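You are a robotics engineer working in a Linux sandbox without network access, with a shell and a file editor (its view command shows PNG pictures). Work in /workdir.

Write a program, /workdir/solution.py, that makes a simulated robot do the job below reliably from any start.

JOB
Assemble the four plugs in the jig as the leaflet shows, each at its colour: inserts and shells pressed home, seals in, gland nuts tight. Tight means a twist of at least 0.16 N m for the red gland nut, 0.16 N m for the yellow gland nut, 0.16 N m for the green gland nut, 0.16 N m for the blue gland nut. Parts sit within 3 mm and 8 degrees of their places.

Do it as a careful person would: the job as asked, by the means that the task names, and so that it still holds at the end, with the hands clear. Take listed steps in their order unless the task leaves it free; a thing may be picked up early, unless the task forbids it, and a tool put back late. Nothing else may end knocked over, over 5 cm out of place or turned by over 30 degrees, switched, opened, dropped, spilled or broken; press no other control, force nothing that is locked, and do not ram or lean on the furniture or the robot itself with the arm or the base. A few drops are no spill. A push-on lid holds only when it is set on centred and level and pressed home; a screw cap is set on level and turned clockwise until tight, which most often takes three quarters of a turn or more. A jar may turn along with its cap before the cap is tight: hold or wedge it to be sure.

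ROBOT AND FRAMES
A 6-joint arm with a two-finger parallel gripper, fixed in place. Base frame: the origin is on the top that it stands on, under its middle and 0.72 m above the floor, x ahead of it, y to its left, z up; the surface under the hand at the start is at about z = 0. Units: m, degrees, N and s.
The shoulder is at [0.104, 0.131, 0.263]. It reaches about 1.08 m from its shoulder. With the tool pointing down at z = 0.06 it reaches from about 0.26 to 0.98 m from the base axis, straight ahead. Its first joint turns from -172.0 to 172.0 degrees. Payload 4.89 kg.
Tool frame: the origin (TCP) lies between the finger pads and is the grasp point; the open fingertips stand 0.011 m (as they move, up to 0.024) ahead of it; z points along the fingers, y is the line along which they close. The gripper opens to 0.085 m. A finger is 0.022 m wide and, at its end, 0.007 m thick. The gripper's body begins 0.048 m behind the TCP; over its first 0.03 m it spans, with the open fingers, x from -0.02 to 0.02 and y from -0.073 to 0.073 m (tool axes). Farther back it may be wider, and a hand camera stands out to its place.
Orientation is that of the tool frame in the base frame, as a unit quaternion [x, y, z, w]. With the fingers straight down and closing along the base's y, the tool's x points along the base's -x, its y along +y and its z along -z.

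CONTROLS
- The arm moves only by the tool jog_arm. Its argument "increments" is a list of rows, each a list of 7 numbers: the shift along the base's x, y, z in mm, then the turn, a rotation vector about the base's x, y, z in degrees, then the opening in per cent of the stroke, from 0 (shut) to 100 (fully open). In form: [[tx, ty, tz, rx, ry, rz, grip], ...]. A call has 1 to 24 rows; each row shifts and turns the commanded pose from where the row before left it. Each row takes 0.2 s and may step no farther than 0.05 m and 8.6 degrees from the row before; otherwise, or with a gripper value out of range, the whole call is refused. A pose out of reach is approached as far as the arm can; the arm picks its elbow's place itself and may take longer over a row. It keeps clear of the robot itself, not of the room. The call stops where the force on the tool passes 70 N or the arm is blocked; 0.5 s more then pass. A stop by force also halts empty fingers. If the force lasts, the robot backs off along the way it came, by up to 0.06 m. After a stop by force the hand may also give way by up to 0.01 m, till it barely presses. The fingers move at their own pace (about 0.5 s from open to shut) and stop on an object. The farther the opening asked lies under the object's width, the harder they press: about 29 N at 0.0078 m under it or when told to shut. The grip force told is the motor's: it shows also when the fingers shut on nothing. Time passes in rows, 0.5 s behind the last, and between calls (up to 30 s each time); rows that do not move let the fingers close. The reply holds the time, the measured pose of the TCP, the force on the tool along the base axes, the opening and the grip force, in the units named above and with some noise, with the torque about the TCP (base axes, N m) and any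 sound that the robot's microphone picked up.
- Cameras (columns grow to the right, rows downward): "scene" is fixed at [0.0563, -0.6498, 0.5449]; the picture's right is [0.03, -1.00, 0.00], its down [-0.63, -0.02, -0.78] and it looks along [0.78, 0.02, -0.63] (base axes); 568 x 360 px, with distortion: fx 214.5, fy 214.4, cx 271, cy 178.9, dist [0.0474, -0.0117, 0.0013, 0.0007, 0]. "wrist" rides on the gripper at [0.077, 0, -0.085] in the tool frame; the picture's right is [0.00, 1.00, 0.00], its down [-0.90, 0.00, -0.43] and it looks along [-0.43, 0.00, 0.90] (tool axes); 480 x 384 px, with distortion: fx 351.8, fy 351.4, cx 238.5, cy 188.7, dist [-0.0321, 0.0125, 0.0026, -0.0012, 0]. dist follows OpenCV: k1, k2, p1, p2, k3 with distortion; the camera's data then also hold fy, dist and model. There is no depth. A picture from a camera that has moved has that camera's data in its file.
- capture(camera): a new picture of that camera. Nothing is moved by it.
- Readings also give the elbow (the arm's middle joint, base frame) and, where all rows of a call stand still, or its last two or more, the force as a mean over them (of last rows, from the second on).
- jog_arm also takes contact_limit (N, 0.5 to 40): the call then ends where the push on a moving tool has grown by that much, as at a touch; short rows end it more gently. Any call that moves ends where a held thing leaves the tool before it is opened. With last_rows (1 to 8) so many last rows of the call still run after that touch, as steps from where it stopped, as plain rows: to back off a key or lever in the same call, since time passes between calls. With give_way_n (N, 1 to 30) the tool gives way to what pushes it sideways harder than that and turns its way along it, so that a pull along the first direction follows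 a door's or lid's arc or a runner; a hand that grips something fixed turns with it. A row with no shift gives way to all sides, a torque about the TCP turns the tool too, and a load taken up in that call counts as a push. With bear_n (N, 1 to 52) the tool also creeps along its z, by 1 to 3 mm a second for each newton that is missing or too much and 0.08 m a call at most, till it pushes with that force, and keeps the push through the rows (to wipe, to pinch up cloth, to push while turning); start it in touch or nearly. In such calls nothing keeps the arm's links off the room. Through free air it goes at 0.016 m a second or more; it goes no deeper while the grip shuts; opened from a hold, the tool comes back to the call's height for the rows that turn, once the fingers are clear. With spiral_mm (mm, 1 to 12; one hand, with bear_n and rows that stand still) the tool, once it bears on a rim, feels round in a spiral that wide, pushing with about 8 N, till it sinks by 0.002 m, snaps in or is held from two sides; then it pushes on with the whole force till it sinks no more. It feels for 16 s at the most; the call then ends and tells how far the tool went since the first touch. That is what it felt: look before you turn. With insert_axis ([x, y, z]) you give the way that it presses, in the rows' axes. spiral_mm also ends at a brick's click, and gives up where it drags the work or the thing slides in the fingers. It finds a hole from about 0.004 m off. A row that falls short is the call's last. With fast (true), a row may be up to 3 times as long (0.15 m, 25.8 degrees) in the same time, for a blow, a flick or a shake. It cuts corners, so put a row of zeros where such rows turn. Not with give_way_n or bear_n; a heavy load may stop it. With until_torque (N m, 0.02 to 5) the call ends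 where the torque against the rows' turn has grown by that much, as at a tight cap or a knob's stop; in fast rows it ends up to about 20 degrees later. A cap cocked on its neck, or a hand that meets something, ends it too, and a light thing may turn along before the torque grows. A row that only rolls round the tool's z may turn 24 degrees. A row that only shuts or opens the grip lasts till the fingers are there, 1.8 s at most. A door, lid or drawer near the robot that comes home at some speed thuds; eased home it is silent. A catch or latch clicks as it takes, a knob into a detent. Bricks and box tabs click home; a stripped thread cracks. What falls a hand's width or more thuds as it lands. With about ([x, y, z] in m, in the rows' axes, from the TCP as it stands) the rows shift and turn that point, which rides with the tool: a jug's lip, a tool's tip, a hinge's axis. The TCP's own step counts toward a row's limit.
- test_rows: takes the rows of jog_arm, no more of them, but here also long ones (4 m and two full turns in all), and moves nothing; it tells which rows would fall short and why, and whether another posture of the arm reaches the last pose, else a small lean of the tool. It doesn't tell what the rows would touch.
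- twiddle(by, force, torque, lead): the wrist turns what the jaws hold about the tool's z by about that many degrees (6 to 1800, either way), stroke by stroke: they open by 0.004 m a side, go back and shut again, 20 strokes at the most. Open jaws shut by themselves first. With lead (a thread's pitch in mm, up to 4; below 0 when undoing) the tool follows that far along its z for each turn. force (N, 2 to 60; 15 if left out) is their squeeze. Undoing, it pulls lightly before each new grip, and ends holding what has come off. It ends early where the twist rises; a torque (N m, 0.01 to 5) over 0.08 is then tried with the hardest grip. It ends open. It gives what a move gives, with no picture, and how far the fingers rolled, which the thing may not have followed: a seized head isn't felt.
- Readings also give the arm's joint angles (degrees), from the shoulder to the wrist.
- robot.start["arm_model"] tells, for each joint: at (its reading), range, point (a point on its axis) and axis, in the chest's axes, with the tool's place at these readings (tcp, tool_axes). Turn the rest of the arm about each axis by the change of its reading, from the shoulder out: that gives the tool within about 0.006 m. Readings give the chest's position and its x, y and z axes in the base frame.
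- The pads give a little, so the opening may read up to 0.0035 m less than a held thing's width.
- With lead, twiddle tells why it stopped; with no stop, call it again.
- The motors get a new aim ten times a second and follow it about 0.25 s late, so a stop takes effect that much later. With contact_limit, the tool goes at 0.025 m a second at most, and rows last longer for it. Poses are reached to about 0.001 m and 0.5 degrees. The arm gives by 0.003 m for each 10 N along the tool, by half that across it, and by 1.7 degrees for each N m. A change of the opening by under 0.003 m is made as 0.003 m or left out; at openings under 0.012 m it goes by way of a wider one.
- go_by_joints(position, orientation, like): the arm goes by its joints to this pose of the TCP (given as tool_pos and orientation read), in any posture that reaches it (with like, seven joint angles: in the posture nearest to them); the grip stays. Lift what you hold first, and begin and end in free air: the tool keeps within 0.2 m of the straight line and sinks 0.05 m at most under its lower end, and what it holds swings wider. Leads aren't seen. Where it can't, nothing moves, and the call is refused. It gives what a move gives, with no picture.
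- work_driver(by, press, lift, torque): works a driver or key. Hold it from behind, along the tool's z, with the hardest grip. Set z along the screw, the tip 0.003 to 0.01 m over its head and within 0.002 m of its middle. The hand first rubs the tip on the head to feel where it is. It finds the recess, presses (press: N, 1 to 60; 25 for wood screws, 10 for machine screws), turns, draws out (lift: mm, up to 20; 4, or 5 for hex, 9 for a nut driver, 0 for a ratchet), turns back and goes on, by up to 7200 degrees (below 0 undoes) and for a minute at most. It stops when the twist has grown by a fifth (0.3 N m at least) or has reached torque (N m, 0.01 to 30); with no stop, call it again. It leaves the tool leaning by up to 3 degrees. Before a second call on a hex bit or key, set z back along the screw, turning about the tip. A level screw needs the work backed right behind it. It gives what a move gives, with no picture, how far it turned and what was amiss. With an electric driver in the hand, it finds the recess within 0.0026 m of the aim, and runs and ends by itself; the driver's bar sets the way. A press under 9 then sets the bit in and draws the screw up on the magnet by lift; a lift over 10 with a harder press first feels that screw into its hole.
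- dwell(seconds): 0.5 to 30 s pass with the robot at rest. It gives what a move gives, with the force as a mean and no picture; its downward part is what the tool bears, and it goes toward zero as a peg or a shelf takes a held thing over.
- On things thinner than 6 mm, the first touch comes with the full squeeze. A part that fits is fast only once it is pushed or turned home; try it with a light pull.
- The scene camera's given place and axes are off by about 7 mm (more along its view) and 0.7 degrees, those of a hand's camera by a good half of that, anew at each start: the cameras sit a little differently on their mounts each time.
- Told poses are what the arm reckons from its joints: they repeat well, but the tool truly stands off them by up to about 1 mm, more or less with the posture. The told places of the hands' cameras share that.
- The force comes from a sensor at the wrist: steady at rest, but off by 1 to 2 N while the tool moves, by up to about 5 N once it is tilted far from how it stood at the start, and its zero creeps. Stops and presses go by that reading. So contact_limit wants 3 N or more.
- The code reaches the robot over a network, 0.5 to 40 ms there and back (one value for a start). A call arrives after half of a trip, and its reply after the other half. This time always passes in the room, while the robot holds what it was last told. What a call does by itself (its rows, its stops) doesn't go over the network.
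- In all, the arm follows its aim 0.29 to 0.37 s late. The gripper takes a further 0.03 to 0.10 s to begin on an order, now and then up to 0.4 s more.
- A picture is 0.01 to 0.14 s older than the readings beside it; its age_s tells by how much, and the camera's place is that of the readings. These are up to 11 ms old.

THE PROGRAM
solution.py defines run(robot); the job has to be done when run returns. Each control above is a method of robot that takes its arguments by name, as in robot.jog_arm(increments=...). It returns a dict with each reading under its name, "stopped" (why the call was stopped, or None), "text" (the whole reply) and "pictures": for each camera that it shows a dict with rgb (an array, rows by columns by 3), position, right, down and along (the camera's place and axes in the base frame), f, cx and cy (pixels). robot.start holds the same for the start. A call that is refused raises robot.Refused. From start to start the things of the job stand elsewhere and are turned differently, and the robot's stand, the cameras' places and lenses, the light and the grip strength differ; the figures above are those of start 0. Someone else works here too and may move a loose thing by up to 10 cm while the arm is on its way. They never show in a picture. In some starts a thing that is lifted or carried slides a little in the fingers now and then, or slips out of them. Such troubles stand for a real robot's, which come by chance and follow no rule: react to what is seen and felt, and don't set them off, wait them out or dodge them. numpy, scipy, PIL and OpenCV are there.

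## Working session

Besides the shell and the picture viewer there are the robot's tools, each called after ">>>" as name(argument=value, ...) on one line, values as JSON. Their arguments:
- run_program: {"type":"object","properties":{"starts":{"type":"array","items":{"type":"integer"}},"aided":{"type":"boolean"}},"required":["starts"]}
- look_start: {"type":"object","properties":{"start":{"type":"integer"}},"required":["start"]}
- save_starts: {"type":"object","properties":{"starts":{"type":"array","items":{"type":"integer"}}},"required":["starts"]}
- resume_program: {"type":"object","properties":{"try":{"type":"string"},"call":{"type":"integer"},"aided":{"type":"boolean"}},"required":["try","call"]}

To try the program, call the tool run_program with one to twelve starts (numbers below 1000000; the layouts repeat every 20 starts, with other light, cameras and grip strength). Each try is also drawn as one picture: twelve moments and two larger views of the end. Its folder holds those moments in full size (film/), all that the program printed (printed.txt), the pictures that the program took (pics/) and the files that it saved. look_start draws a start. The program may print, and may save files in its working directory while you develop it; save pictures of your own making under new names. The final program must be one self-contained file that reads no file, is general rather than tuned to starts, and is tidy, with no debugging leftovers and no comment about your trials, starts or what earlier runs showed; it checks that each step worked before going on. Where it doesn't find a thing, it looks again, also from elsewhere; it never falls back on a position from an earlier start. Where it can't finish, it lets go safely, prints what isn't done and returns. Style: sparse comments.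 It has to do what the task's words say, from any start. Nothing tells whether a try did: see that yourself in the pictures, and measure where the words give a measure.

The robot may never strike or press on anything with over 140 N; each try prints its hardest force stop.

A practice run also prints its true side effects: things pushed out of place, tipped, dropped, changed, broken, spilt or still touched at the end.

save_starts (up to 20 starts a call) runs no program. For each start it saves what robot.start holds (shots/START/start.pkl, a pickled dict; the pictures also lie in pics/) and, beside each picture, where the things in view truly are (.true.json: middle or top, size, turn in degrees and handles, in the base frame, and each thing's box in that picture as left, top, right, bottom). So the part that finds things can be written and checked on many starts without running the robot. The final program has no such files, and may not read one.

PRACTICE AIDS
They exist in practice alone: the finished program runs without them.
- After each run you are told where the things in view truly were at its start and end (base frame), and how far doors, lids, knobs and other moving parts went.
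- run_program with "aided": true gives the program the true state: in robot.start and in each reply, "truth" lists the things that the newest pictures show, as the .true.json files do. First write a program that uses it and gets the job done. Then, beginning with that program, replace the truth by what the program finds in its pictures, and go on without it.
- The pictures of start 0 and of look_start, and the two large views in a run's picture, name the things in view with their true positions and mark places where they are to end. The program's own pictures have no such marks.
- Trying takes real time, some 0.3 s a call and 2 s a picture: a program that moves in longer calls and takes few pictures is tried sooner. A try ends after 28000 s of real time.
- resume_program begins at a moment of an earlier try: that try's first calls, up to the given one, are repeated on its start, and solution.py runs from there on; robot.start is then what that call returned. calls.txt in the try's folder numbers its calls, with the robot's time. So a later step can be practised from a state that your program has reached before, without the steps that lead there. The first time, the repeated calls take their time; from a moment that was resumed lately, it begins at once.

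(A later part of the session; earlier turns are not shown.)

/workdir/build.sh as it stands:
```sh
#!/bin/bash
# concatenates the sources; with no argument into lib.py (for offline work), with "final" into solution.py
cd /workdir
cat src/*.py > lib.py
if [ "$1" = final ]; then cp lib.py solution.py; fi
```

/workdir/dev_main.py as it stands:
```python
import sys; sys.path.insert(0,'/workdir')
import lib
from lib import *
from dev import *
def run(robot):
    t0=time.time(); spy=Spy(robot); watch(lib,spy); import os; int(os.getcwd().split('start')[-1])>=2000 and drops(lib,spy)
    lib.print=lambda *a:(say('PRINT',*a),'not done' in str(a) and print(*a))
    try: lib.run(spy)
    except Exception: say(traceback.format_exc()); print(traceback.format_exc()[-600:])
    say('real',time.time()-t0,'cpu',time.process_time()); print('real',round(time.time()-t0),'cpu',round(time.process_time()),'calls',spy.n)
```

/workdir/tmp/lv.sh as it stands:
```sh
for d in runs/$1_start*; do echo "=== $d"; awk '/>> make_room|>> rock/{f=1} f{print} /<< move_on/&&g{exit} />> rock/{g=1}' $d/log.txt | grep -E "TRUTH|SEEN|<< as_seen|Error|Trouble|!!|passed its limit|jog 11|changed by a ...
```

View /workdir/runs/068_start257/film.png

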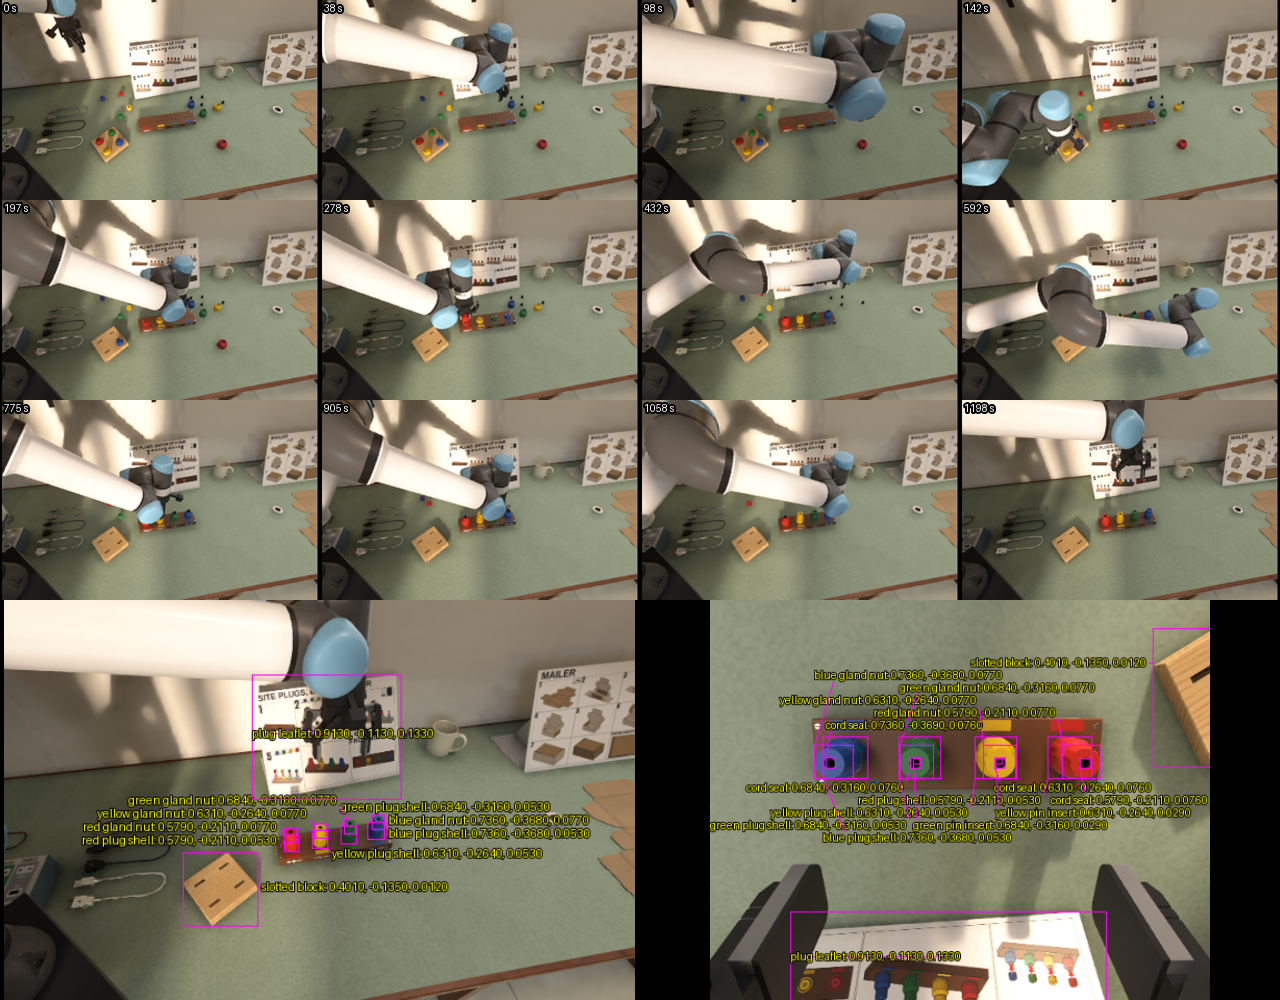

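```bash
cd /workdir && cp dev_main.py solution.py && cat src/60_arm.py src/80_handling.py
```

```text
# ---------------------------------------------------------------- moving and looking

class Arm:
    """Keeps track of the commanded pose, which the rows of jog_arm build on."""

    def __init__(self, robot):
        self.robot = robot
        self.reply = robot.start
        self.aim, self.aim_known = self.pose, False
        self.asked_gap = self.gap
        self.snaps = self.popped = 0
        self.told_mount = self.mount = self.pose.inverse() @ told_camera(robot.start["pictures"]["wrist"])
        self.bench_tint = None

    @property
    def pose(self):
        return Pose(Rotation.from_quat(self.reply["orientation"]).as_matrix(), 1000 * np.array(self.reply["tool_pos"]))

    @property
    def gap(self):
        return 1000 * self.reply["opening"]

    @property
    def load(self):
        """The force on the tool, and the torque about the vertical."""
        return np.r_[self.reply["force"], self.reply["wrist_torque"][2]]

    @property
    def roll(self):
        return Posture(self.aim.R, self.aim.p).roll

    def note(self, reply):
        """Keeps a reply, and count of the push fits heard to snap in and of those that have popped out."""
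        self.reply = reply
        for sound in re.findall("snap|pop", "".join(re.findall("heard:.*", reply["text"]))):
            self.snaps += sound == "snap"
            self.popped = max(self.popped + (1 if sound == "pop" else -1), 0)

    def rows(self, poses):
        grip = float(np.clip(100 * self.asked_gap / FULL_GAP, 0, 100))
        return [[*(b.p - a.p).tolist(), *to_rotvec(b.R @ a.R.T).tolist(), grip] for a, b in zip([self.aim] + poses, poses)]

    def follow(self, poses, **options):
        """Runs through the poses; tells whether the call ran to its end."""
        for begin in range(0, len(poses), 24):
            chunk = poses[begin:begin + 24]
            self.note(self.robot.jog_arm(increments=self.rows(chunk), **options))
            start, self.aim = self.aim, chunk[-1]
            if self.reply["stopped"] and "contact_limit" in options:
                way = unit(self.aim.p - start.p)
                self.aim, self.aim_known = Pose(self.aim.R, start.p + way * (way @ (self.pose.p - start.p))), False
                return False
            if self.reply["stopped"] or "fall short" in self.reply["text"]:
                self.aim, self.aim_known = self.pose, False
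                return False
        return True

    def line(self, goal, step=45.0, **options):
        return self.follow(straight(self.aim, goal, step), **options)

    def lift(self, by, step=45.0, **options):
        return self.line(self.aim.shifted(by * UP), step, **options)

    def steer(self, point, goal):
        """Moves by what a point of the tool measurably lacks to its goal; the joints' play is not chased."""
        lack = goal - self.pose.to_world(point)
        lack[:2] = unit(lack[:2]) * max(np.linalg.norm(lack[:2]) - 0.4, 0)
        if np.linalg.norm(lack) > 0.15:
            self.line(self.aim.shifted(lack), 10, contact_limit=5)

    def set_gap(self, gap):
        self.asked_gap = gap
        self.follow([self.aim] * 2)

    def anchor(self):
        """Makes the commanded pose exactly known again; the hand has to be in free air."""
        if self.aim_known and np.linalg.norm(self.aim.p - self.pose.p) < 1.3 and np.linalg.norm(to_rotvec(self.aim.R @ self.pose.R.T)) < 0.8:
            return
        try:
            self.note(self.robot.go_by_joints(position=(self.aim.p / 1000).tolist(), like=list(self.reply["joint angles"]),
                                              orientation=Rotation.from_matrix(self.aim.R).as_quat().tolist()))
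            self.aim_known = True
        except self.robot.Refused:
            self.aim = self.pose

    def can_follow(self, poses):
        spread = [poses[i] for i in np.unique(np.linspace(len(poses) - 1, 0, min(len(poses), 24)).round().astype(int))]
        try:
            return "would fall short" not in self.robot.test_rows(increments=self.rows(spread))
        except self.robot.Refused:
            return True

    def picture(self, mask_fingers=True):
        picture = self.robot.capture(camera="wrist")["pictures"]["wrist"]
        tool = Pose(told_camera(picture).R @ self.told_mount.R.T, self.pose.p)
        view = View(picture, tool @ self.mount, self.bench_tint)
        view.tool = tool
        fingers = finger_outline(self.gap) if mask_fingers else []
        return view.without([tool.to_world(np.concatenate(piece)) for finger in fingers for piece in zip(finger, finger[1:])])


def stack(poses):
    return np.array([pose.R for pose in poses]), np.array([pose.p for pose in poses])


class Pilot:
    """Finds free ways over the bench and places to look from."""

    def __init__(self, arm, bench):
        self.arm, self.bench = arm, bench
        self.held, self.in_hand = None, None

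    def outline(self, gap):
        points = hand_points(gap)
        return np.r_[points, self.in_hand.to_world(self.held.shape.hull[::4])] if self.held else points

    def ways(self, a, b):
        """Ways between two poses: direct, over the top, and round by the front of the bench, if need be wide of the leaflet."""
        frame = self.bench.frame
        routes = [[]]
        for front, wide in ((np.inf, 0), (90, 0), (90, 40), (-60, 0), (-60, 40)):
            for height in (85, 100, 115, 130, 145, 170, 210, 250, 295):
                sides = []
                for end in (a, b):
                    x, y, z = frame.to_local(end.p)
                    x += wide * np.sign(x) * (y > 130)
                    sides.append([Pose(end.R, frame.to_world(p)) for p in ((x, y, max(z, min(height, 145))), (x, min(y, front), max(z, height)))])
                if front == np.inf and height < 200:
                    routes += [sides[0][1:], sides[1][1:]]
                routes.append(sides[0] + sides[1][::-1])
        for route in routes:
            stops = [a] + route + [b]
            legs = [swing(s, t) for s, t in zip(stops, stops[1:]) if np.abs(s.p - t.p).max() + np.abs(s.R - t.R).max() > 1e-6]
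            if all(legs):
                yield sum(legs, [])

    def way_to(self, goal, gap):
        points = self.outline(gap)
        start = self.arm.aim
        ends = self.bench.room(*stack([start, goal]), points)
        tight, refusals = [], 0
        for way in self.ways(start, goal):
            if not way:
                return [goal]
            R, p = stack([pose for s, t in zip([start] + way, way) for pose in straight(s, t, 16, 4)])
            travelled = [np.linalg.norm((p - end.p)[:, :2], axis=1) + 2 * np.linalg.norm(to_rotvec(R @ end.R.T), axis=1) for end in (start, goal)]
            room = self.bench.room(R, p - np.minimum(np.min(travelled, 0) / 5, 12)[:, None] * UP, points)
            allowed = np.min([end - 1.5 + 0.1 * t for end, t in zip(ends, travelled)], 0)
            if (room >= np.minimum(allowed, 15)).all():
                if self.arm.can_follow(way):
                    return way
                refusals += 1
                if refusals == 3:
                    return None
            elif (room >= np.minimum(allowed, 5)).all():
                tight.append(way)
        return next((way for way in tight[:3] if self.arm.can_follow(way)), None)

    def go(self, goal, gap=None):
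        """Travels to the goal; tells whether there was a way."""
        arm = self.arm
        way = self.way_to(goal, arm.gap if gap is None else max(gap, arm.gap))
        if way is None:
            return False
        if gap is not None:
            arm.asked_gap = gap
        if not arm.follow(way + [goal]):
            raise Trouble("the arm was stopped on its way: " + str(arm.reply["stopped"]))
        arm.anchor()
        return True

    def look(self, target, distance, slant_wanted=22.0, azimuth=None, unlike=()):
        """A picture of a point from the handiest free place, or None."""
        arm = self.arm
        options = grid(np.arange(0, 360, 15), [8, 22, 32, 42, 52, 62], [1, 1.25, 1.6])
        azimuths, slants, farther = options.T
        sight = arm.mount.R @ unit(np.array([0, -0.1, 1]))
        R = rot_z(azimuths) @ rot_y(np.degrees(np.arctan2(-sight[0], sight[2])) - slants) @ TOOL_DOWN
        rays = R @ sight
        p = target - rays * (distance * farther)[:, None] - R @ arm.mount.p
        cost = np.abs(slants - slant_wanted) / 10 + 6 * (farther - 1) + effort(arm.aim, R, p) / 2 + 2 * Posture(R, p).strain
        if azimuth is not None:
            cost += np.abs(wrap(azimuths - azimuth)) / 8
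        for view in unlike:
            cost += 10 * ramp(np.degrees(np.arccos(np.clip(rays @ unit(target - view.camera.p), -1, 1))), 42, 10)
        cost[self.bench.room(R, p - 10 * UP, self.outline(FULL_GAP)) < 15] = np.inf
        cost[~Posture(R, p).in_reach] = np.inf
        for best in np.argsort(cost)[:6]:
            if np.isfinite(cost[best]) and self.go(Pose(R[best], p[best]), FULL_GAP):
                view = arm.picture()
                self.bench.carve([view])
                return view
        return None


def effort(start, R, p):
    """Roughly the seconds that the arm takes from a pose to others."""
    roll = np.abs(Posture(R, p).roll - Posture(start.R, start.p).roll)
    lean = np.degrees(np.arccos(np.clip(R[..., 2] @ start.axis, -1, 1)))
    return np.maximum(np.hypot(roll, lean) / 42, np.linalg.norm(p - start.p, axis=-1) / 240)


# ---------------------------------------------------------------- handling one part

STIFFNESS = 2.7
SAFE_HEIGHT = 55.0
FULL_SQUEEZE = 9.0
# Above its place on the plug: where a part begins to enter, and how far short of it it may stop.
ENTRY = {INSERT: 19.0, SHELL: 22.0, SEAL: 7.5, NUT: 18.3}
SLACK = {INSERT: 4.0, SHELL: 4.0, SEAL: 2.5, NUT: 3.0}
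SEARCH = np.r_[[np.zeros(3)], 1.5 * RADIALS[::6], 2.5 * RADIALS[3::6]]


class Handler:
    """Picks a part up, carries it, and sets it down or fits it."""

    def __init__(self, stock):
        self.stock, self.pilot = stock, stock.pilot
        self.arm, self.bench = stock.pilot.arm, stock.bench
        self.width, self.contact = 0.0, np.zeros(3)
        self.full_grip = 30.0

    def way_out(self, tool, part, gap, height):
        """The pose above a grasp from which the hand comes in and to which it takes the part; None if there is no room."""
        lowest = tool.to_world(hand_points(gap))[:, 2].min()
        points = np.r_[hand_points(gap), tool.to_local(part.hull()[::4] + 3 * UP)]
        upward = unit(UP - tool.R[:, 1] * tool.R[2, 1])
        for way in (upward, unit(upward - tool.axis), -tool.axis):
            above = tool.shifted(way * max(height - lowest, 25) / way[2])
            R, p = stack(straight(tool, above, 6))
            if self.bench.room(R, p, hand_points(gap), part).min() > 1 and from_base(points @ tool.R.T + p[:, None]).min() > 2:
                return above
        return None

    def opening_for(self, tool, part, width):
        room = self.bench.room(tool.R, tool.p, hand_points(width + FINGER_PLAY), part)
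        return width + FINGER_PLAY + 2 * np.clip(room - 3, 0, 3)

    def reach(self, part, planner):
        """Brings the open hand over a part; returns the grasp, or None if there is no room for one."""
        arm, pilot = self.arm, self.pilot
        for tool, self.width, self.contact in planner.picks(arm.aim):
            gap = self.opening_for(tool, part, self.width)
            above = self.way_out(tool, part, gap, max(SAFE_HEIGHT, part.hull()[:, 2].max() + 10))
            if above and pilot.go(above, gap) and arm.can_follow(straight(above, tool, 10)):
                return tool
        return None

    def strokes(self, part):
        """Ways to push a part from behind or roll it from above with the shut fingers: (merit, start pose, direction, whether it rolls)."""
        bench, hull, hand = self.bench, part.hull(), hand_points(0)
        middle, low, top = part.pose.to_world(part.shape.middle) * [1, 1, 0], hull[:, 2].min(), hull[:, 2].max()
        body = np.c_[hull[::3, :2], np.maximum(hull[::3, 2], low + 5)]
        homeward = unit(bench.work_spot(part) - middle)
        for way, rolling in itertools.product(RADIALS, (False, True)):
            if rolling and (abs(way @ part.pose.axis) > 0.4 or abs(part.pose.axis[2]) > 0.6):
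                continue
            if bench.clearance(body + way * np.array([8, 20, 35])[:, None, None], part).min() < -0.7:
                continue
            gain = bench.clearance(middle + way * (20 if rolling else 35) + np.outer([low + 5, 45, 80], UP), part).clip(0, 60).mean()
            azimuth, lean, spin = np.r_[grid([0], [0], range(0, 360, 90)), grid(range(0, 360, 45), (25, 45), range(0, 360, 90))].T
            R = rot_z(bearing(way) + azimuth) @ rot_y(lean) @ rot_z(spin) @ TOOL_DOWN
            points = hand @ R.transpose(0, 2, 1)
            lowest = points[..., 2:] < points[..., 2:].min(1, keepdims=True) + 0.1
            p = middle + (top if rolling else low + 4) * UP - (points * lowest).sum(1) / lowest.sum(1)
            if not rolling:
                points += p[:, None]
                p -= (np.where(points[..., 2] < top + 8, points @ way, -np.inf).max(1, keepdims=True) - (hull @ way).min() + 3) * way
            room = bench.room(R[:, None], p[:, None] + np.outer((0, 15, 30, 45), way), hand, part).min(1)
            merit = gain + 6 * way @ homeward + np.minimum(room, 6) - lean / 8 - effort(self.arm.aim, R, p)
            yield from ((merit[i], Pose(R[i], p[i]), way, rolling) for i in np.argsort(np.where(room > 1, -merit, np.inf))[:2] if room[i] > 1)

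    def nudge(self, part):
        """Moves a part that cannot be gripped towards free room."""
        arm = self.arm
        for _, start, way, rolling in sorted(self.strokes(part), key=first, reverse=True)[:14]:
            end = start.shifted((26 if rolling else 45) * way - 0.5 * rolling * UP)
            above, beyond = (self.way_out(pose, part, 0.0, 90) for pose in (start, end))
            if above and beyond and self.pilot.go(above, 0.0) and arm.can_follow([start, end, beyond]):
                arm.line(start.shifted(-3 * rolling * UP), 10, contact_limit=4)
                arm.line(arm.aim.shifted(end.p - start.p), 5, contact_limit=10)
                arm.line(beyond, 15)
                self.stock.put(part, part.pose.shifted((15 if rolling else 36) * way))
                return
        raise Trouble(f"there is no room to take the {part}")

    def grip(self, part, tool):
        arm = self.arm
        above, gap = arm.aim, arm.asked_gap
        arrived = arm.line(tool, 10, contact_limit=6) or np.linalg.norm(arm.pose.p - tool.p) < 2
        if arrived:
            arm.set_gap(self.width - FULL_SQUEEZE)
        if not (arrived and self.is_holding()):
            part.failed_grasps.append(tool)
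            arm.set_gap(gap)
            arm.line(above, 15)
            raise Trouble(f"the fingers did not close on the {part}" if arrived else f"the fingers met something on the way to the {part}")

    def pick(self, part, tool):
        arm, pilot, above = self.arm, self.pilot, self.arm.aim
        self.grip(part, tool)
        if part.shape is not SEAL:
            self.full_grip = arm.reply["grasp_force"]
        in_hand = arm.pose.inverse() @ part.pose
        square = from_rotvec(np.degrees(np.cross(in_hand.axis, unit(in_hand.axis * [1, 0, 1]))))
        pilot.held, pilot.in_hand = part, Pose(square @ in_hand.R, (self.contact + square @ (in_hand.p - self.contact)) * [1, 0, 1])
        self.bench.carved[self.bench.round_about(part)] = 0
        self.stock.put(part, None)
        if not arm.line(above, 12):
            raise Trouble(f"could not lift the {part}")

    def is_holding(self):
        return self.width - 3 < self.arm.gap < self.width + 2 and self.arm.reply["grasp_force"] > 8

    def check_hold(self):
        """Looks at the part in the fingers; tells how far it has slid."""
        part, before = self.pilot.held, self.pilot.in_hand
        if not self.is_holding():
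            raise Trouble(f"the {part} slipped out")
        view = self.arm.picture(mask_fingers=False)
        tool, shape = view.tool, part.shape

        def fitted(pose, freedom):
            pose = fit_edges(shape, pose, [view], freedom, tool.R, 1.0)
            if shape is INSERT:
                pose = fit_edges(shape, pose, [view], [0, 0, 0, 0, 0, 4], pose.R, 1.0, shape.solids[1:])
            return likeness(shape, part.colour, pose, [view]), pose

        results = [fitted(tool @ before, [0.3, 0.15, 0.5, 0, 0.5, 0])]
        if results[0][0] < SURE or np.linalg.norm(tool.to_local(results[0][1].p) - before.p) > 0.8:
            # One picture cannot tell the depth of so small a thing as the seal, so that is only followed along the fingers.
            play = float(shape is not SEAL)
            shifts = grid(np.arange(-6, 7) * play, [0], np.arange(-8, 11)) @ tool.R.T
            for swing_by in np.unique(np.array([0, -8, 8, -16, 16, -26, 26]) * play):
                R = rot_y(swing_by)
                pose = tool @ Pose(R @ before.R, self.contact + R @ (before.p - self.contact))
                quality, pose = fitted(slide(shape, part.colour, pose, [view], shifts), [2 * play, 0.15, 3, 0, 5 * play, 0])
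                results.append((quality - 0.03, pose))
        quality, pose = max(results, key=first)
        if quality < (0.3 if shape is SEAL else 0.45):
            raise Trouble(f"cannot tell how the {part} sits in the fingers")
        self.pilot.in_hand = tool.inverse() @ pose
        return np.abs(self.pilot.in_hand.to_world(shape.hull) - before.to_world(shape.hull)).max()

    def carry(self, planner):
        """Brings the part over its next place; returns that place and whether it is the station."""
        arm, pilot, part = self.arm, self.pilot, self.pilot.held
        self.check_hold()
        for _ in range(4):
            for place, is_home in planner.puts(arm.aim, pilot.in_hand, self.width):
                tool = self.tool_for(place)
                drop = place.to_world(part.shape.hull)[:, 2].min()
                above = tool.shifted((ENTRY[part.shape] + 12 if is_home else SAFE_HEIGHT - drop) * UP)
                if pilot.go(above) and arm.can_follow(straight(above, tool, 10)):
                    break
            else:
                raise Trouble(f"found no place for the {part}")
            if self.check_hold() < 2:
                return place, is_home
        raise Trouble(f"the {part} keeps sliding in the fingers")

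    def tool_for(self, place):
        """The tool's pose that puts the held part there; nearly upright counts as upright."""
        tool = place @ self.pilot.in_hand.inverse()
        if slant(-tool.axis) < 1.5:
            R = rot_z(bearing(tool.R[:, 1]) - 90) @ TOOL_DOWN
            tool = Pose(R, place.p - R @ self.pilot.in_hand.p)
        return tool

    def let_go(self, lift):
        arm, pilot, part = self.arm, self.pilot, self.pilot.held
        pose = arm.pose @ pilot.in_hand
        arm.set_gap(self.opening_for(arm.aim, part, self.width))
        pilot.held = None
        self.stock.put(part, pose)
        arm.line(arm.aim.shifted(lift * unit(UP - arm.aim.R[:, 1] * arm.aim.R[2, 1])), 15)

    def set_down(self, place):
        arm = self.arm
        tool = self.tool_for(place)
        if arm.line(tool.shifted(12 * UP), 10, contact_limit=6):
            arm.line(tool.shifted(-3 * UP), 2, contact_limit=3)
        self.let_go(SAFE_HEIGHT)

    def put_away(self):
        """Sets the held part down on a free spot, however it sits in the fingers."""
        arm, pilot = self.arm, self.pilot
        spot, points = self.bench.work_spot(pilot.held), pilot.outline(arm.gap)
        for R in [arm.aim.R, *(rot_z(np.arange(0, 360, 90)) @ TOOL_DOWN)]:
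            lowest = (points @ R.T)[:, 2].min()
            if pilot.go(Pose(R, spot - R @ pilot.in_hand.p * [1, 1, 0] + (30 - lowest) * UP)):
                break
        arm.lift(-5 - arm.aim.to_world(points)[:, 2].min(), 10, contact_limit=4)
        self.let_go(SAFE_HEIGHT)

    def give_way(self, rest, push, pivot=None):
        """One step towards bearing down with this force and none sideways; with a pivot, none about that either."""
        arm = self.arm
        aim, load = arm.aim, arm.load - rest
        side = np.linalg.norm(load[:2])
        down = np.clip((push - load[2]) / STIFFNESS, -2, 2.2 * ramp(side - 0.3 * load[2], 5, 1.5))
        aim = aim.shifted(np.r_[unit(load[:2]) * min(side / 4, 0.6) * ramp(side, 0.5, 1), -down])
        if pivot is not None:
            twist = load[3] - np.cross(pivot - aim.p, load[:3])[2] / 1000
            R = rot_z(0.6 * np.sign(twist) * ramp(abs(twist), 0.025, 0.08))
            aim = Pose(R @ aim.R, pivot + R @ (aim.p - pivot))
        return arm.follow([aim])

    def push(self, rest, force, on_slope=False):
        """Presses straight down till a snap is heard, the force is reached or the fingers slide; then eases off."""
        arm = self.arm
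        start, height, snaps = arm.aim, arm.pose.p[2], arm.snaps
        for _ in range(14):
            if on_slope:
                # Asking for a little less than the slope has wedged the fingers to would make them open and shut again.
                arm.asked_gap = arm.gap
            if (arm.snaps > snaps and not arm.popped) or (arm.load - rest)[2] > force or arm.pose.p[2] < height - 4:
                break
            self.give_way(rest, force + 2)
        arm.follow([Pose(start.R, np.r_[start.p[:2], arm.aim.p[2] + max((arm.load - rest)[2] - 1, 0) / STIFFNESS])] * 2)

    def feed(self, rest, floor):
        """Works the held part down till it stalls; tells whether that is at this height of the tool."""
        arm, shape = self.arm, self.pilot.held.shape
        lowest, stalled = arm.pose.p[2], 0
        while self.is_holding() and lowest > floor - 1.5 and stalled < (2 if lowest < floor + SLACK[shape] else 8):
            self.give_way(rest, 4 if shape is NUT else 7, (arm.aim @ self.pilot.in_hand).p if shape is INSERT else None)
            lowest, stalled = (arm.pose.p[2], 0) if arm.pose.p[2] < lowest - 0.3 else (lowest, stalled + 1)
        return lowest < floor + SLACK[shape]

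    def fit(self, place):
        """Lowers the held part onto its plug, and pushes it home where the grasp allows."""
        arm, part = self.arm, self.pilot.held
        shape, tool = part.shape, self.tool_for(place)
        foot = self.pilot.in_hand.to_world(-shape.half_height * UP)
        entry = ENTRY[shape] - (place.p[2] - self.bench.jig.p[2] - HOME_HEIGHT[shape])
        for offset in SEARCH:
            arm.line(tool.shifted(offset + (entry + 9) * UP), 10)
            for height in (6.5, 4.5, 3):
                arm.steer(foot, tool.to_world(foot) + offset + (entry + height) * UP)
            rest = arm.load
            arm.lift(-entry - 3, 3, contact_limit=4)
            if self.feed(rest, tool.p[2]) or not self.is_holding():
                break
            arm.lift(tool.p[2] + entry + 3 - arm.pose.p[2], 4)
        else:
            arm.lift(10)
            raise Trouble(f"the {part} does not go in")
        if self.is_holding():
            firm = shape is SHELL or (shape is INSERT and slant(-tool.axis) < 25 and self.width < INSERT.width - 2)
            self.push(rest, 26 if firm else 0)

    def press(self, part, force):
        """Presses on a part with the shut fingertips; tells how far its top then stands above its place."""
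        arm = self.arm
        spins = bearing(self.bench.jig.R[:, 0]) + np.arange(0, 360, 180 if part.shape is INSERT else 30)
        R = rot_z(spins) @ TOOL_DOWN
        touch = part.centre + (part.shape.half_height + fingertip(0)) * UP
        if not any(self.pilot.go(Pose(R[i], touch + 25 * UP), 0.0) for i in np.argsort(effort(arm.aim, R, touch))):
            raise Trouble(f"found no way to press the {part}")
        arm.set_gap(0.0)
        rest, above = arm.load, arm.aim
        if not arm.lift(-30, 3, contact_limit=4):
            self.push(rest, force if arm.pose.p[2] < touch[2] + 10 else 8)
        height = arm.pose.p[2] - touch[2]
        arm.line(above, 15)
        return height


# ---------------------------------------------------------------- screwing a nut on

PITCH, STROKE = 2.0, 165.0
NUT_GAP, SHOULDER_GAP, RUNNING_GRIP = 38.0, 30.0, 19.0
SEATED, TIGHT, WANTED_TWIST = 0.1, 0.19, 0.28


class Wrench:
    """Turns a nut that sits on its plug, in strokes of the last joint."""

    def __init__(self, handler, nut):
        self.handler, self.arm, self.nut = handler, handler.arm, nut
        self.rest = self.arm.load
        self.axis = nut.centre[:2]

    def come_in(self):
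        arm = self.arm
        p = self.nut.centre + (fingertip(NUT.width) - 5) * UP
        if not self.handler.pilot.go(Pose(rolled(-UP, p, -STROKE), p + 28 * UP), NUT_GAP):
            raise Trouble(f"found no way to the {self.nut}")
        if not arm.lift(-28, 10, contact_limit=5):
            raise Trouble(f"the fingers met something on the way to the {self.nut}")

    def grip(self, force):
        self.arm.set_gap(NUT.width - 7.8 * min(force / self.handler.full_grip, 1.1))
        if abs(self.arm.gap - NUT.width) > 2.5:
            raise Trouble(f"the fingers did not close on the {self.nut}")

    def take_hold(self):
        arm = self.arm
        for _ in range(2):
            arm.steer(np.zeros(3), np.r_[self.axis, arm.pose.p[2]])
        self.rest = arm.load
        self.grip(RUNNING_GRIP)

    def roll(self, degrees, pitch, **options):
        start = self.arm.aim
        angles = np.linspace(0, degrees, int(np.ceil(abs(degrees) / 20)) + 1)[1:]
        return self.arm.follow([Pose(start.R @ rot_z(angle), start.p - pitch * angle / 360 * UP) for angle in angles], **options)

    def swing_back(self, to):
        self.arm.set_gap(NUT_GAP)
        self.roll(to - self.arm.roll, 0)
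        self.take_hold()

    def reseat(self):
        """Pushes the plug back home by its shell's shoulder, with a fingertip on each side of the nut."""
        arm, back = self.arm, self.arm.aim
        arm.set_gap(NUT_GAP)
        arm.steer(np.zeros(3), np.r_[self.axis, arm.pose.p[2]])
        arm.set_gap(SHOULDER_GAP)
        rest, level = arm.load, self.handler.bench.jig.p[2] + HOME_HEIGHT[SHELL] + 4 + fingertip(SHOULDER_GAP)
        arm.lift(level - arm.aim.p[2], 4, contact_limit=4)
        self.handler.push(rest, 26, on_slope=True)
        arm.popped = 0
        arm.set_gap(NUT_GAP + 4)
        arm.line(back, 10)

    def relax(self):
        """Eases the load on the plug, and sees to it if it has popped."""
        if self.arm.popped:
            self.reseat()
            self.take_hold()
        for _ in range(3):
            load = self.arm.load - self.rest
            if np.linalg.norm(load[:2]) > 2 or not -1 < load[2] < 4:
                self.handler.give_way(self.rest, 1)

    @property
    def twist(self):
        return (self.arm.load - self.rest)[3]

    def run_down(self):
        """Turns till the twist rises; tells whether it did."""
        arm = self.arm
        self.take_hold()
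        for _ in range(6):
            places = []
            for _ in range(3):
                self.relax()
                places.append(arm.pose.p[:2])
                if not self.roll(2 * STROKE / 3, PITCH, until_torque=SEATED) or self.twist > SEATED:
                    return True
            self.axis = np.mean(places, 0)
            self.swing_back(-STROKE)
        return False

    def wring(self):
        """Twists the seated nut with a firm grip; returns the twist reached."""
        if self.arm.roll > STROKE - 80:
            self.swing_back(0)
        self.relax()
        self.grip(34)
        twists = [0.0]
        while max(twists) < WANTED_TWIST and self.arm.roll < STROKE and len(twists) < 40 and sum(twist > TIGHT for twist in twists) < 8:
            self.roll(4 if max(twists) < 0.12 else 2, PITCH)
            twists.append(self.twist)
        return max(twists)

    def tighten(self, in_doubt):
        """Returns the twist reached. Where it is in doubt that the shell is home, that is seen to first."""
        self.come_in()
        if in_doubt or self.arm.popped:
            self.reseat()
        twist = self.wring() if self.run_down() else 0.0
        self.arm.set_gap(NUT_GAP)
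        self.arm.lift(28, 10)
        return twist
```

>>> run_program(starts=[257,292], aided=true)

```text
start 257: the program ran to its end; ended at 1160 s after 939 calls; force stops 0; side effects: none; picture: runs/069_start257/film.png
truly, at the start (base frame, m): cord seal middle [0.875, -0.393, 0.009], turned 150.0 degrees; cord seal middle [0.889, -0.32, 0.009], turned 174.0 degrees; cord seal middle [0.933, -0.371, 0.009], turned -12.0 degrees; cord seal middle [0.959, -0.487, 0.009], turned 51.0 degrees; red pin insert middle [0.376, -0.095, 0.027], turned -13.0 degrees; red plug shell middle [0.694, -0.568, 0.022], turned -137.0 degrees; red gland nut middle [0.672, 0.049, 0.011], turned -137.0 degrees; yellow pin insert middle [0.361, -0.16, 0.027], turned -13.0 degrees; yellow plug shell middle [0.896, -0.474, 0.022], turned -76.0 degrees; yellow gland nut middle [0.616, -0.066, 0.011], turned -142.0 degrees; green pin insert middle [0.44, -0.11, 0.027], turned -13.0 degrees; green plug shell middle [0.815, -0.426, 0.022], turned 70.0 degrees; green gland nut middle [0.546, -0.065, 0.011], turned -149.0 degrees; blue pin insert middle [0.426, -0.174, 0.027], turned -13.0 degrees; blue plug shell middle [0.836, -0.346, 0.022], turned -61.0 degrees; blue gland nut middle [0.58, 0.113, 0.011], turned 107.0 degrees
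truly, at the end (base frame, m): cord seal middle [0.632, -0.264, 0.076], turned 103.0 degrees; cord seal middle [0.58, -0.211, 0.075], turned -142.0 degrees; cord seal middle [0.684, -0.316, 0.075], turned -147.0 degrees; cord seal middle [0.736, -0.369, 0.076], turned 6.0 degrees; red plug shell middle [0.579, -0.211, 0.052], turned -106.0 degrees; red gland nut middle [0.579, -0.211, 0.077], turned 118.0 degrees; yellow pin insert middle [0.631, -0.264, 0.029], turned -45.0 degrees; yellow plug shell middle [0.631, -0.264, 0.053], turned -91.0 degrees; yellow gland nut middle [0.631, -0.264, 0.077], turned -157.0 degrees; green pin insert middle [0.684, -0.316, 0.029], turned -45.0 degrees; green plug shell middle [0.684, -0.316, 0.052], turned 13.0 degrees; green gland nut middle [0.684, -0.316, 0.076], turned 127.0 degrees; blue plug shell middle [0.736, -0.368, 0.053], turned -76.0 degrees; blue gland nut middle [0.736, -0.368, 0.077], turned 126.0 degrees; plug leaflet middle [0.913, -0.113, 0.133], turned -41.0 degrees; slotted block middle [0.401, -0.135, 0.012], turned -13.0 degrees
real 1118 cpu 145 calls 939

start 292: the program ran to its end; ended at 1278 s after 1024 calls; force stops 1, the hardest at 70 N; side effects: none; picture: runs/069_start292/film.png
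truly, at the start (base frame, m): cord seal middle [0.311, -0.774, 0.009], turned -173.0 degrees; cord seal middle [0.385, -0.721, 0.009], turned -152.0 degrees; cord seal middle [0.422, -0.782, 0.009], turned -56.0 degrees; cord seal middle [0.292, -0.982, 0.009], turned 34.0 degrees; red pin insert middle [0.274, -0.223, 0.027], turned -89.0 degrees; red plug shell middle [0.16, -0.811, 0.022], turned -54.0 degrees; red gland nut middle [0.318, -0.357, 0.011], turned -61.0 degrees; yellow pin insert middle [0.208, -0.202, 0.028], turned 94.0 degrees; yellow plug shell middle [0.254, -0.93, 0.022], turned -116.0 degrees; yellow gland nut middle [0.405, -0.425, 0.011], turned -88.0 degrees; green pin insert middle [0.274, -0.289, 0.027], turned -89.0 degrees; green plug shell middle [0.163, -0.714, 0.022], turned -36.0 degrees; green gland nut middle [0.416, -0.338, 0.011], turned -100.0 degrees; blue pin insert middle [0.229, -0.37, 0.022], turned 47.0 degrees; blue plug shell middle [0.335, -0.825, 0.022], turned -85.0 degrees; blue gland nut middle [0.508, -0.293, 0.011], turned 88.0 degrees
truly, at the end (base frame, m): cord seal middle [0.26, -0.533, 0.076], turned -151.0 degrees; cord seal middle [0.26, -0.459, 0.075], turned 158.0 degrees; cord seal middle [0.26, -0.607, 0.076], turned -26.0 degrees; cord seal middle [0.261, -0.681, 0.076], turned 34.0 degrees; red plug shell middle [0.26, -0.459, 0.052], turned -9.0 degrees; red gland nut middle [0.26, -0.459, 0.077], turned -126.0 degrees; yellow pin insert middle [0.26, -0.533, 0.029], turned 89.0 degrees; yellow plug shell middle [0.26, -0.533, 0.053], turned -87.0 degrees; yellow gland nut middle [0.26, -0.533, 0.077], turned 157.0 degrees; green pin insert middle [0.26, -0.607, 0.029], turned -90.0 degrees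; green plug shell middle [0.26, -0.607, 0.053], turned -6.0 degrees; green gland nut middle [0.26, -0.607, 0.077], turned -175.0 degrees; blue plug shell middle [0.26, -0.681, 0.053], turned -84.0 degrees; blue gland nut middle [0.26, -0.681, 0.077], turned 62.0 degrees; plug leaflet middle [0.557, -0.553, 0.133], turned -92.0 degrees; slotted block middle [0.277, -0.279, 0.012], turned -86.0 degrees
truly, parts that move: brown mailer left inner wall turns from 90 (shut) to 0 (open) degrees: 0 at the start, 0 to 0 on the way, 0 at the end
real 1240 cpu 179 calls 1024
```

```bash
cd /workdir && ./build.sh final && python - <<'E'
import re
def load(d):
    L=[l.split() for l in open(f'runs/{d}/calls.txt')]
    return [(int(l[0]),float(l[1]),l[3]) for l in L]
a=load('068_start257')
out=[];prev=0
for n,t,k in a:
    c={'jog_arm':'j','capture':'C','test_rows':'t','go_by_joints':'G'}[k]
    out.append((f'\n[{n} {t:.0f}s] ' if c=='C' else '')+ (c if c in 'Ct' else f'{c}{t-prev:.1f}')); prev=t
s=' '.join(out)
print('\n'.join(l for l in s.split('\n') if l.count('j')>5))
E
grep -n "passed its limit" runs/069_start292/log.txt | cut -c1-300
```

```text
[74 120s] C j2.7 j0.8 j0.9 j0.9 j2.1 j0.9 j0.9 j0.9 j0.8 j0.9 j1.1 j1.3 j1.3 t j1.9 
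[106 155s] C j1.1 j0.9 j0.9 j0.8 j1.4 j0.9 j0.9 j0.8 j0.9 j0.9 j0.9 j0.9 j0.9 j0.8 j0.9 j0.9 j0.9 j0.9 j1.1 j1.7 j1.2 t j2.1 G0.9 
[146 197s] C j2.8 j0.8 j0.9 j0.9 j2.4 j0.9 j0.9 j0.9 j0.8 j0.9 j1.1 j1.7 j1.3 t j2.3 G0.8 
[182 237s] C j2.8 j0.9 j0.9 j0.9 j1.9 j0.9 j0.9 j0.9 j0.9 j0.9 j0.8 j0.9 j0.9 j0.9 j1.1 j2.1 j1.3 t j2.8 G1.8 
[218 278s] C j1.0 j0.9 j0.9 j0.8 j2.8 j0.9 j0.8 j0.9 j0.9 j1.1 j1.7 j1.3 t j2.8 G0.9 
[273 345s] C j0.9 j0.9 j0.9 j0.9 j2.7 j0.9 j0.8 j0.9 j0.9 j0.9 j1.1 j1.7 j1.3 t j2.1 G0.9 
[305 378s] C j1.3 j0.9 j0.9 j0.9 j2.1 j0.9 j0.9 j0.9 j0.9 j0.8 j0.9 j0.9 j0.9 j0.9 j1.1 j1.7 j1.3 t j1.7 G0.9 
[341 415s] C j0.9 j0.9 j0.9 j0.9 j2.7 j0.8 j0.9 j0.9 j0.9 j0.9 j1.1 j1.7 j1.3 t j1.6 G0.9 
[373 448s] C j1.0 j0.9 j0.9 j0.8 j1.3 j0.9 j0.9 j1.1 j1.3 j1.1 t j1.1 G0.9 j1.1 j2.7 j0.9 j0.8 j0.9 j0.9 j1.1 j1.1 t j2.5 G0.9 
[413 490s] C j1.0 j0.9 j0.9 j0.9 j1.5 j0.9 j0.8 j0.9 j1.1 j1.3 j1.1 t j1.3 j1.0 j2.7 j0.9 j0.9 j0.9 j1.0 j1.1 t j2.3 G0.9 
[476 561s] C j0.9 j0.9 j0.9 j0.9 j1.4 j0.9 j0.9 j0.9 j1.1 j1.3 j1.1 t j1.1 j1.1 j2.6 j0.9 j0.9 j0.9 j1.1 j1.1 t j4.1 G0.9 
[539 633s] C j1.0 j0.9 j0.8 j0.9 j1.5 j0.9 j0.9 j0.9 j1.1 j1.2 j1.1 t j1.0 j1.1 j2.7 j0.9 j0.9 j0.8 j1.1 j1.1 t j4.3 G0.9 
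[623 731s] C j1.0 j0.9 j0.9 j0.8 j2.0 j0.9 j0.9 j1.1 j1.3 j1.2 t j4.3 G0.8 j1.8 j1.3 j1.9 j1.9 j1.9 j1.2 j4.1 j1.3 j1.9 j1.9 j1.9 j1.3 j4.0 j1.3 j1.9 j1.9 j1.9 j1.3 j4.1 j1.2 j2.2 j1.1 j0.8 j0.9 j0.9 j0.9 j0.9 j0.9 j0.9 j1.2 j1.3 t j1.3 G0.8 j1.1 j2.7 j0.9 j0.9 j0.8 j0.9 j0.9 j1.1 j1.1 t j1.9 G0.9 
[698 833s] C j0.9 j0.9 j0.9 j0.9 j2.0 j0.9 j0.8 j1.1 j1.3 j1.3 t j3.5 G0.9 j1.8 j1.2 j2.3 j1.9 j1.9 j1.3 j4.2 j1.2 j1.9 j1.9 j1.9 j1.3 j4.1 j1.3 j1.8 j1.9 j1.9 j1.3 j4.1 j1.3 j2.0 j1.1 j0.9 j0.9 j0.8 j0.9 j0.9 j0.9 j0.9 j0.9 j0.8 j0.9 j1.8 j1.8 j0.9 j0.9 j1.8 j0.9 j0.9 j0.9 j0.8 j0.9 j0.9 j1.3 j1.3 t j1.1 G0.9 j1.1 j2.6 j0.8 j0.9 j0.9 j0.9 j1.0 j1.1 j1.1 t j4.3 G0.9 j1.8 j1.3 j0.8 j1.0 j0.9 j1.3 j1.3 t j1.3 G0.9 j1.1 j2.6 j0.9 j0.9 j0.9 j0.9 j0.9 j0.9 j1.0 j1.1 t j3.0 G0.9 
[810 997s] C j1.4 j0.9 j0.9 j0.9 j1.7 j0.8 j0.9 j0.9 j1.1 j1.3 j1.3 t j4.4 j1.8 j0.9 j0.9 j1.3 j1.9 j1.9 j1.8 j1.3 j4.1 j1.3 j1.9 j1.9 j1.9 j1.2 j4.1 j1.3 j1.9 j1.9 j1.9 j1.2 j4.1 j1.3 j2.2 j1.1 j0.8 j0.9 j0.9 j0.9 j0.9 j1.7 j1.3 t j1.2 G0.9 j1.1 j2.7 j0.8 j0.9 j0.9 j0.9 j0.9 j0.9 j1.0 j1.1 t j3.3 G0.8 
[886 1101s] C j0.9 j0.9 j0.9 j0.9 j2.0 j0.8 j0.9 j1.1 j1.3 j1.3 t j5.5 j3.9 G0.9 j1.8 j1.2 j1.9 j2.1 j2.1 j1.3 j4.1 j1.3 j1.8 j2.1 j1.9 j1.7 j4.1 j1.3 j1.9 j1.8 j1.9 j1.3 j4.1 j1.3 j2.1 j1.0 j0.9 j0.9 j0.9 j0.9 j0.9 j0.8 j0.9 j0.9 j0.9 j0.9 j1.3 j1.2 t j1.3 G0.9 j1.1 j2.6 j0.9 j0.9 j0.9 j0.8 j0.9 j1.1 j1.1 j3.1 t j2.5 G0.9 
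268:210 t=279 jog 11  [ 235.9 -231.6   48.3] F [0.6, 0.3, -1.0] T [0.04, 0.13, 0.0] gap 36.9 31.2 j6 8.8 stops so far: 1, the hardest at 70 N / stopped in row 4: the force on the tool passed its limit at 70 N (the readings are from after the stop); the commanded pose is now the measured one
```

```bash
cd /workdir && cat src/90_job.py; bash tmp/lv.sh 069 | tail -60
```

```text
# ---------------------------------------------------------------- the job

STEPS = (INSERT, SHELL, SEAL, NUT)
LOOKOUTS = (-75, -50, -25, 0, 25, 50)


def lookout(heading):
    """A pose close to the arm's base, clear of the bench's furnishings, from which the hand's camera looks outwards."""
    return Pose(rot_z(heading), SHOULDER * [1, 1, 0]) @ Pose(rot_y(-15) @ TOOL_DOWN, [340, 0, 290])


class Job:
    def __init__(self, robot):
        self.arm = Arm(robot)
        self.pilot = self.bench = self.stock = self.handler = None
        self.stations, self.levels = {}, [-0.4]
        self.done = {colour: 0 for colour in COLOURS}
        self.mishaps = (Trouble, robot.Refused, ValueError, cv2.error)

    def jig_guesses(self):
        """Draws the hand in and looks round; yields sure finds at once, doubtful ones last."""
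        arm, doubtful = self.arm, []
        start = np.clip(bearing(arm.aim.p - SHOULDER), LOOKOUTS[0] + 5, LOOKOUTS[-1])
        arm.follow(swing(arm.aim, Pose(rolled(-UP, lookout(start).p, arm.roll), lookout(start).p)))
        for heading in sorted(LOOKOUTS, key=lambda heading: abs(heading - start)):
            arm.follow(swing(arm.aim, lookout(heading)))
            for score, jig in spot_jig(arm.picture(), SHOULDER + 600 * rot_z(heading)[:, 0], 450, 5)[:1]:
                if score > 0.72:
                    yield jig
                if score > 0.35:
                    doubtful.append((score, heading, jig))
        for _, heading, jig in sorted(doubtful, key=first, reverse=True):
            arm.follow(swing(arm.aim, lookout(heading)))
            yield jig

    def measure_jig(self, jig):
        """Looks at the jig from all round; that also tells how the hand's camera truly sits."""
        arm = self.arm
        self.pilot = Pilot(arm, Bench(jig))
        view = self.pilot.look(jig.p, 330, azimuth=bearing(jig.R[:, 1]))
        found = spot_jig(view, jig.p, 300, 3) if view else []
        if not found:
            raise Trouble("the jig is not there")
        jig = self.pilot.bench.jig = found[0][1]
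        arm.bench_tint = view.bench_tint
        views, heading = [view], bearing(-arm.aim.R[:, 0]) + arm.roll
        for roll, slant_wanted in [(-135, 22), (-80, 42), (-45, 22), (45, 22), (90, 42), (135, 22)][::-1 if arm.roll > 0 else 1]:
            views += filter(None, [self.pilot.look(jig.p, 270, slant_wanted, heading - roll)])
        jig, arm.mount = calibrate(views, jig, arm.mount)
        return jig, views

    def get_ready(self):
        for guess in self.jig_guesses():
            try:
                jig, views = self.measure_jig(guess)
                break
            except self.mishaps as trouble:
                print(f"Looking for the jig again: {trouble}.")
        else:
            raise Trouble("the jig was not found")
        self.bench = self.pilot.bench = Bench(jig)
        self.bench.carve(views)
        self.stations = {colour: jig @ Pose(np.eye(3), [STATIONS[i], 0, 0]) for colour, i in station_colours(views, jig).items()}
        self.stock = Stock(self.pilot)
        self.handler = Handler(self.stock)
        self.attempt(self.stock.take, views)

    def count_as_on(self, part, colour, R):
        part.station = colour
        self.stock.put(part, Pose(R, self.stations[colour].p + HOME_HEIGHT[part.shape] * UP))

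    def choose(self, shape, colour):
        """The part that goes on a plug next, or is on it already."""
        stock = self.stock
        fitting = [part for part in stock.parts if part.shape is shape and part.colour in (colour, "black") and part.station in (None, colour)]
        if set(stock.missing()) - stock.unfound or all(part.pose is None for part in fitting):
            stock.take()
        found = [part for part in fitting if part.pose is not None]
        if not found:
            # It may have slipped onto its plug; whether it has is felt next.
            self.count_as_on(fitting[0], colour, self.stations[colour].R)
            return fitting[0]
        return min(found, key=lambda part: (part.station is None, part.tries, np.linalg.norm(part.centre - self.stations[colour].p)))

    def move_on(self, part, colour):
        """Takes a part one stage nearer to its plug; tells whether it snapped home there."""
        handler = self.handler
        self.stock.locate(part)
        if self.bench.is_wedged(part):
            if part.tries < 3:
                raise Trouble(f"the {part} is wedged in the block, so the others go first")
            Lever(handler, part).work()
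            return False
        planner = Planner(self.bench, part, self.stations[colour])
        grasp = handler.reach(part, planner)
        if grasp is None:
            part.failed_grasps.clear()
            handler.nudge(part)
            return False
        if self.stock.has_moved(part, self.arm.picture()):
            raise Trouble(f"the {part} has moved")
        handler.pick(part, grasp)
        place, is_home = handler.carry(planner)
        if not is_home:
            part.rests.append(place)
            handler.set_down(place)
            return False
        snaps = self.arm.snaps
        handler.fit(place)
        handler.let_go(ENTRY[part.shape] + 15)
        self.count_as_on(part, colour, place.R)
        return self.arm.snaps == snaps + 1 and not self.arm.popped and part.shape in (INSERT, SHELL)

    def feel(self, part, force, highest):
        """Presses on a part of a plug; returns how far above its place it stands, going by the parts that were felt to be home."""
        level = self.handler.press(part, force)
        height = level - np.median(self.levels)
        if abs(height) < 1.5:
            self.levels.append(level)
        if not -2.2 < height < highest:
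            part.station = None
            self.stock.put(part, None)
            raise Trouble(f"the {part} does not sit on its plug")
        return height

    def take_off(self, part, height):
        """Lifts a part that sits askew off its plug, for a fresh start."""
        self.stock.put(part, part.pose.shifted(height * UP))
        planner, part.station = Planner(self.bench, part, self.stations[part.station]), None
        grasp = self.handler.reach(part, planner)
        if grasp is not None:
            self.handler.pick(part, grasp)

    def fasten(self, nut):
        arm, height, home, in_doubt = self.arm, RISES[NUT][0], nut.pose, False
        for _ in range(5):
            self.stock.put(nut, home.shifted(height * UP))
            twist = self.attempt(Wrench(self.handler, nut).tighten, in_doubt) or 0.0
            self.stock.put(nut, home)
            snaps = arm.snaps
            height = self.feel(nut, 22 if twist > TIGHT else 8, 11)
            in_doubt = twist <= TIGHT or height > 1.4
            if not in_doubt and arm.snaps == snaps and not arm.popped:
                return
        raise Trouble(f"the {nut} does not come tight")

    def install(self, shape, colour):
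        part, snapped = self.choose(shape, colour), False
        part.tries += 1
        for _ in range(5):
            if part.station is None:
                snapped = self.move_on(part, colour)
        if part.station is None:
            raise Trouble(f"could not bring the {part} to its plug")
        if shape is NUT:
            self.fasten(part)
        elif not snapped:
            height = self.feel(part, 12 if shape is SEAL else 32, 25)
            if height > 1.5:
                self.take_off(part, height)
                raise Trouble(f"the {part} did not go home")
        self.done[colour] += 1

    def attempt(self, step, *arguments):
        try:
            return step(*arguments)
        except self.mishaps as trouble:
            print(f"Trouble: {trouble}.")
            self.recover()
            return None

    def recover(self):
        """Gets the hand empty and into free air."""
        arm, pilot = self.arm, self.pilot
        for _ in range(3):
            if pilot.held and self.handler.is_holding():
                arm.lift(15, 10, contact_limit=10)
                with contextlib.suppress(*self.mishaps):
                    self.handler.put_away()
        pilot.held = None
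        arm.set_gap(min(arm.gap + 8, FULL_GAP))
        lowest = arm.aim.to_world(hand_points(arm.gap))[:, 2].min()
        arm.lift(max(110 - lowest, 1), 10, contact_limit=12)

    def assemble(self):
        self.get_ready()
        for stage, shape in enumerate(STEPS):
            for colour in list(np.repeat(COLOURS, 2)) * 4:
                if self.done[colour] == stage:
                    self.attempt(self.install, shape, colour)
        self.arm.lift(60, 10, contact_limit=12)
        self.pilot.look(self.bench.jig.p + 50 * UP, 330, 8, bearing(self.bench.jig.R[:, 1]))


def run(robot):
    job = Job(robot)
    try:
        job.assemble()
    except job.mishaps as trouble:
        print(f"Stopped: {trouble}.")
    for colour, count in job.done.items():
        print(f"{colour} plug:", "not done: " + ", ".join(shape.name for shape in STEPS[count:]) if count < len(STEPS) else "assembled")
=== runs/069_start257
=== runs/069_start292
== TRUTH (([ 234., -228.,   28.]), 93.0, 0) block (([ 267., -282.,   12.]), -89.0)
205 t=273 jog 18 {'contact_limit': 3} [ 234.  -231.9   45.9] F [1.3, 0.5, -0.9] T [-0.08, 0.18, 0.0] gap 44.8 0.1 stopped in row 1
210 t=279 jog 11  [ 235.9 -231.6   48.3] F [0.6, 0.3, -1.0] T [0.04, 0.13, 0.0] gap 36.9 31.2  / stopped in row 4: FORCE 70 N 
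== TRUTH (([ 235., -228.,   28.]), 93.0, 2) block (([ 268., -282.,   12.]), -89.0)
217 t=288 jog 11  [ 245.  -230.4   53. ] F [-4.8, 4.8, 19.7] T [0.05, -1.02, -0.06] gap 34.8 31.6 
== TRUTH (([ 235., -229.,   31.]), 93.0, 0) block (([ 270., -281.,   12.]), -88.0)
225 t=299 jog 11  [ 245.  -230.7   53.1] F [-3.7, 2.9, 17.7] T [-0.11, -0.9, -0.03] gap 35.6 31.4 
== TRUTH (([ 234., -229.,   34.]), 93.0, 10) block (([ 271., -281.,   12.]), -88.0)
233 t=311 jog 11  [ 245.  -230.7   53.4] F [-6.1, 3.8, 20.7] T [-0.03, -0.67, -0.26] gap 35.6 31.7 
== TRUTH (([ 235., -228.,   36.]), 93.0, 18) block (([ 276., -280.,   12.]), -86.0)
241 t=322 jog 11  [ 244.9 -230.9   53.2] F [-5.7, 4.4, 20.2] T [-0.08, -0.52, -0.02] gap 35.2 31.9 
== TRUTH (([ 235., -228.,   40.]), 94.0, 20) block (([ 277., -279.,   12.]), -86.0)
249 t=334 jog 11  [ 245.2 -230.7   53.3] F [-2.8, 4.2, 19.8] T [0.02, -0.09, -0.05] gap 35.2 31.8 
== TRUTH (([ 242., -227.,   45.]), 94.0, 2) block (([ 277., -279.,   12.]), -86.0)
<< as_seen <241.7 -227.9 45.0 tilt 2.2 x@-86>
== TRUTH (([ 242., -227.,   45.]), 94.0, 2) block (([ 277., -279.,   12.]), -86.0)
>> put_away call 253
256 t=344 jog 4 {'contact_limit': 4} [ 163.6 -532.7   30.4] F [0.7, 0.1, -0.3] T [-0.09, 0.17, 0.01] gap 35.2 31.8  / stopped in r
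```

```bash
cd /workdir && cmp solution.py tmp/final_v5.py && cp -r src tmp/src_v5
```

```text
(no output)
```

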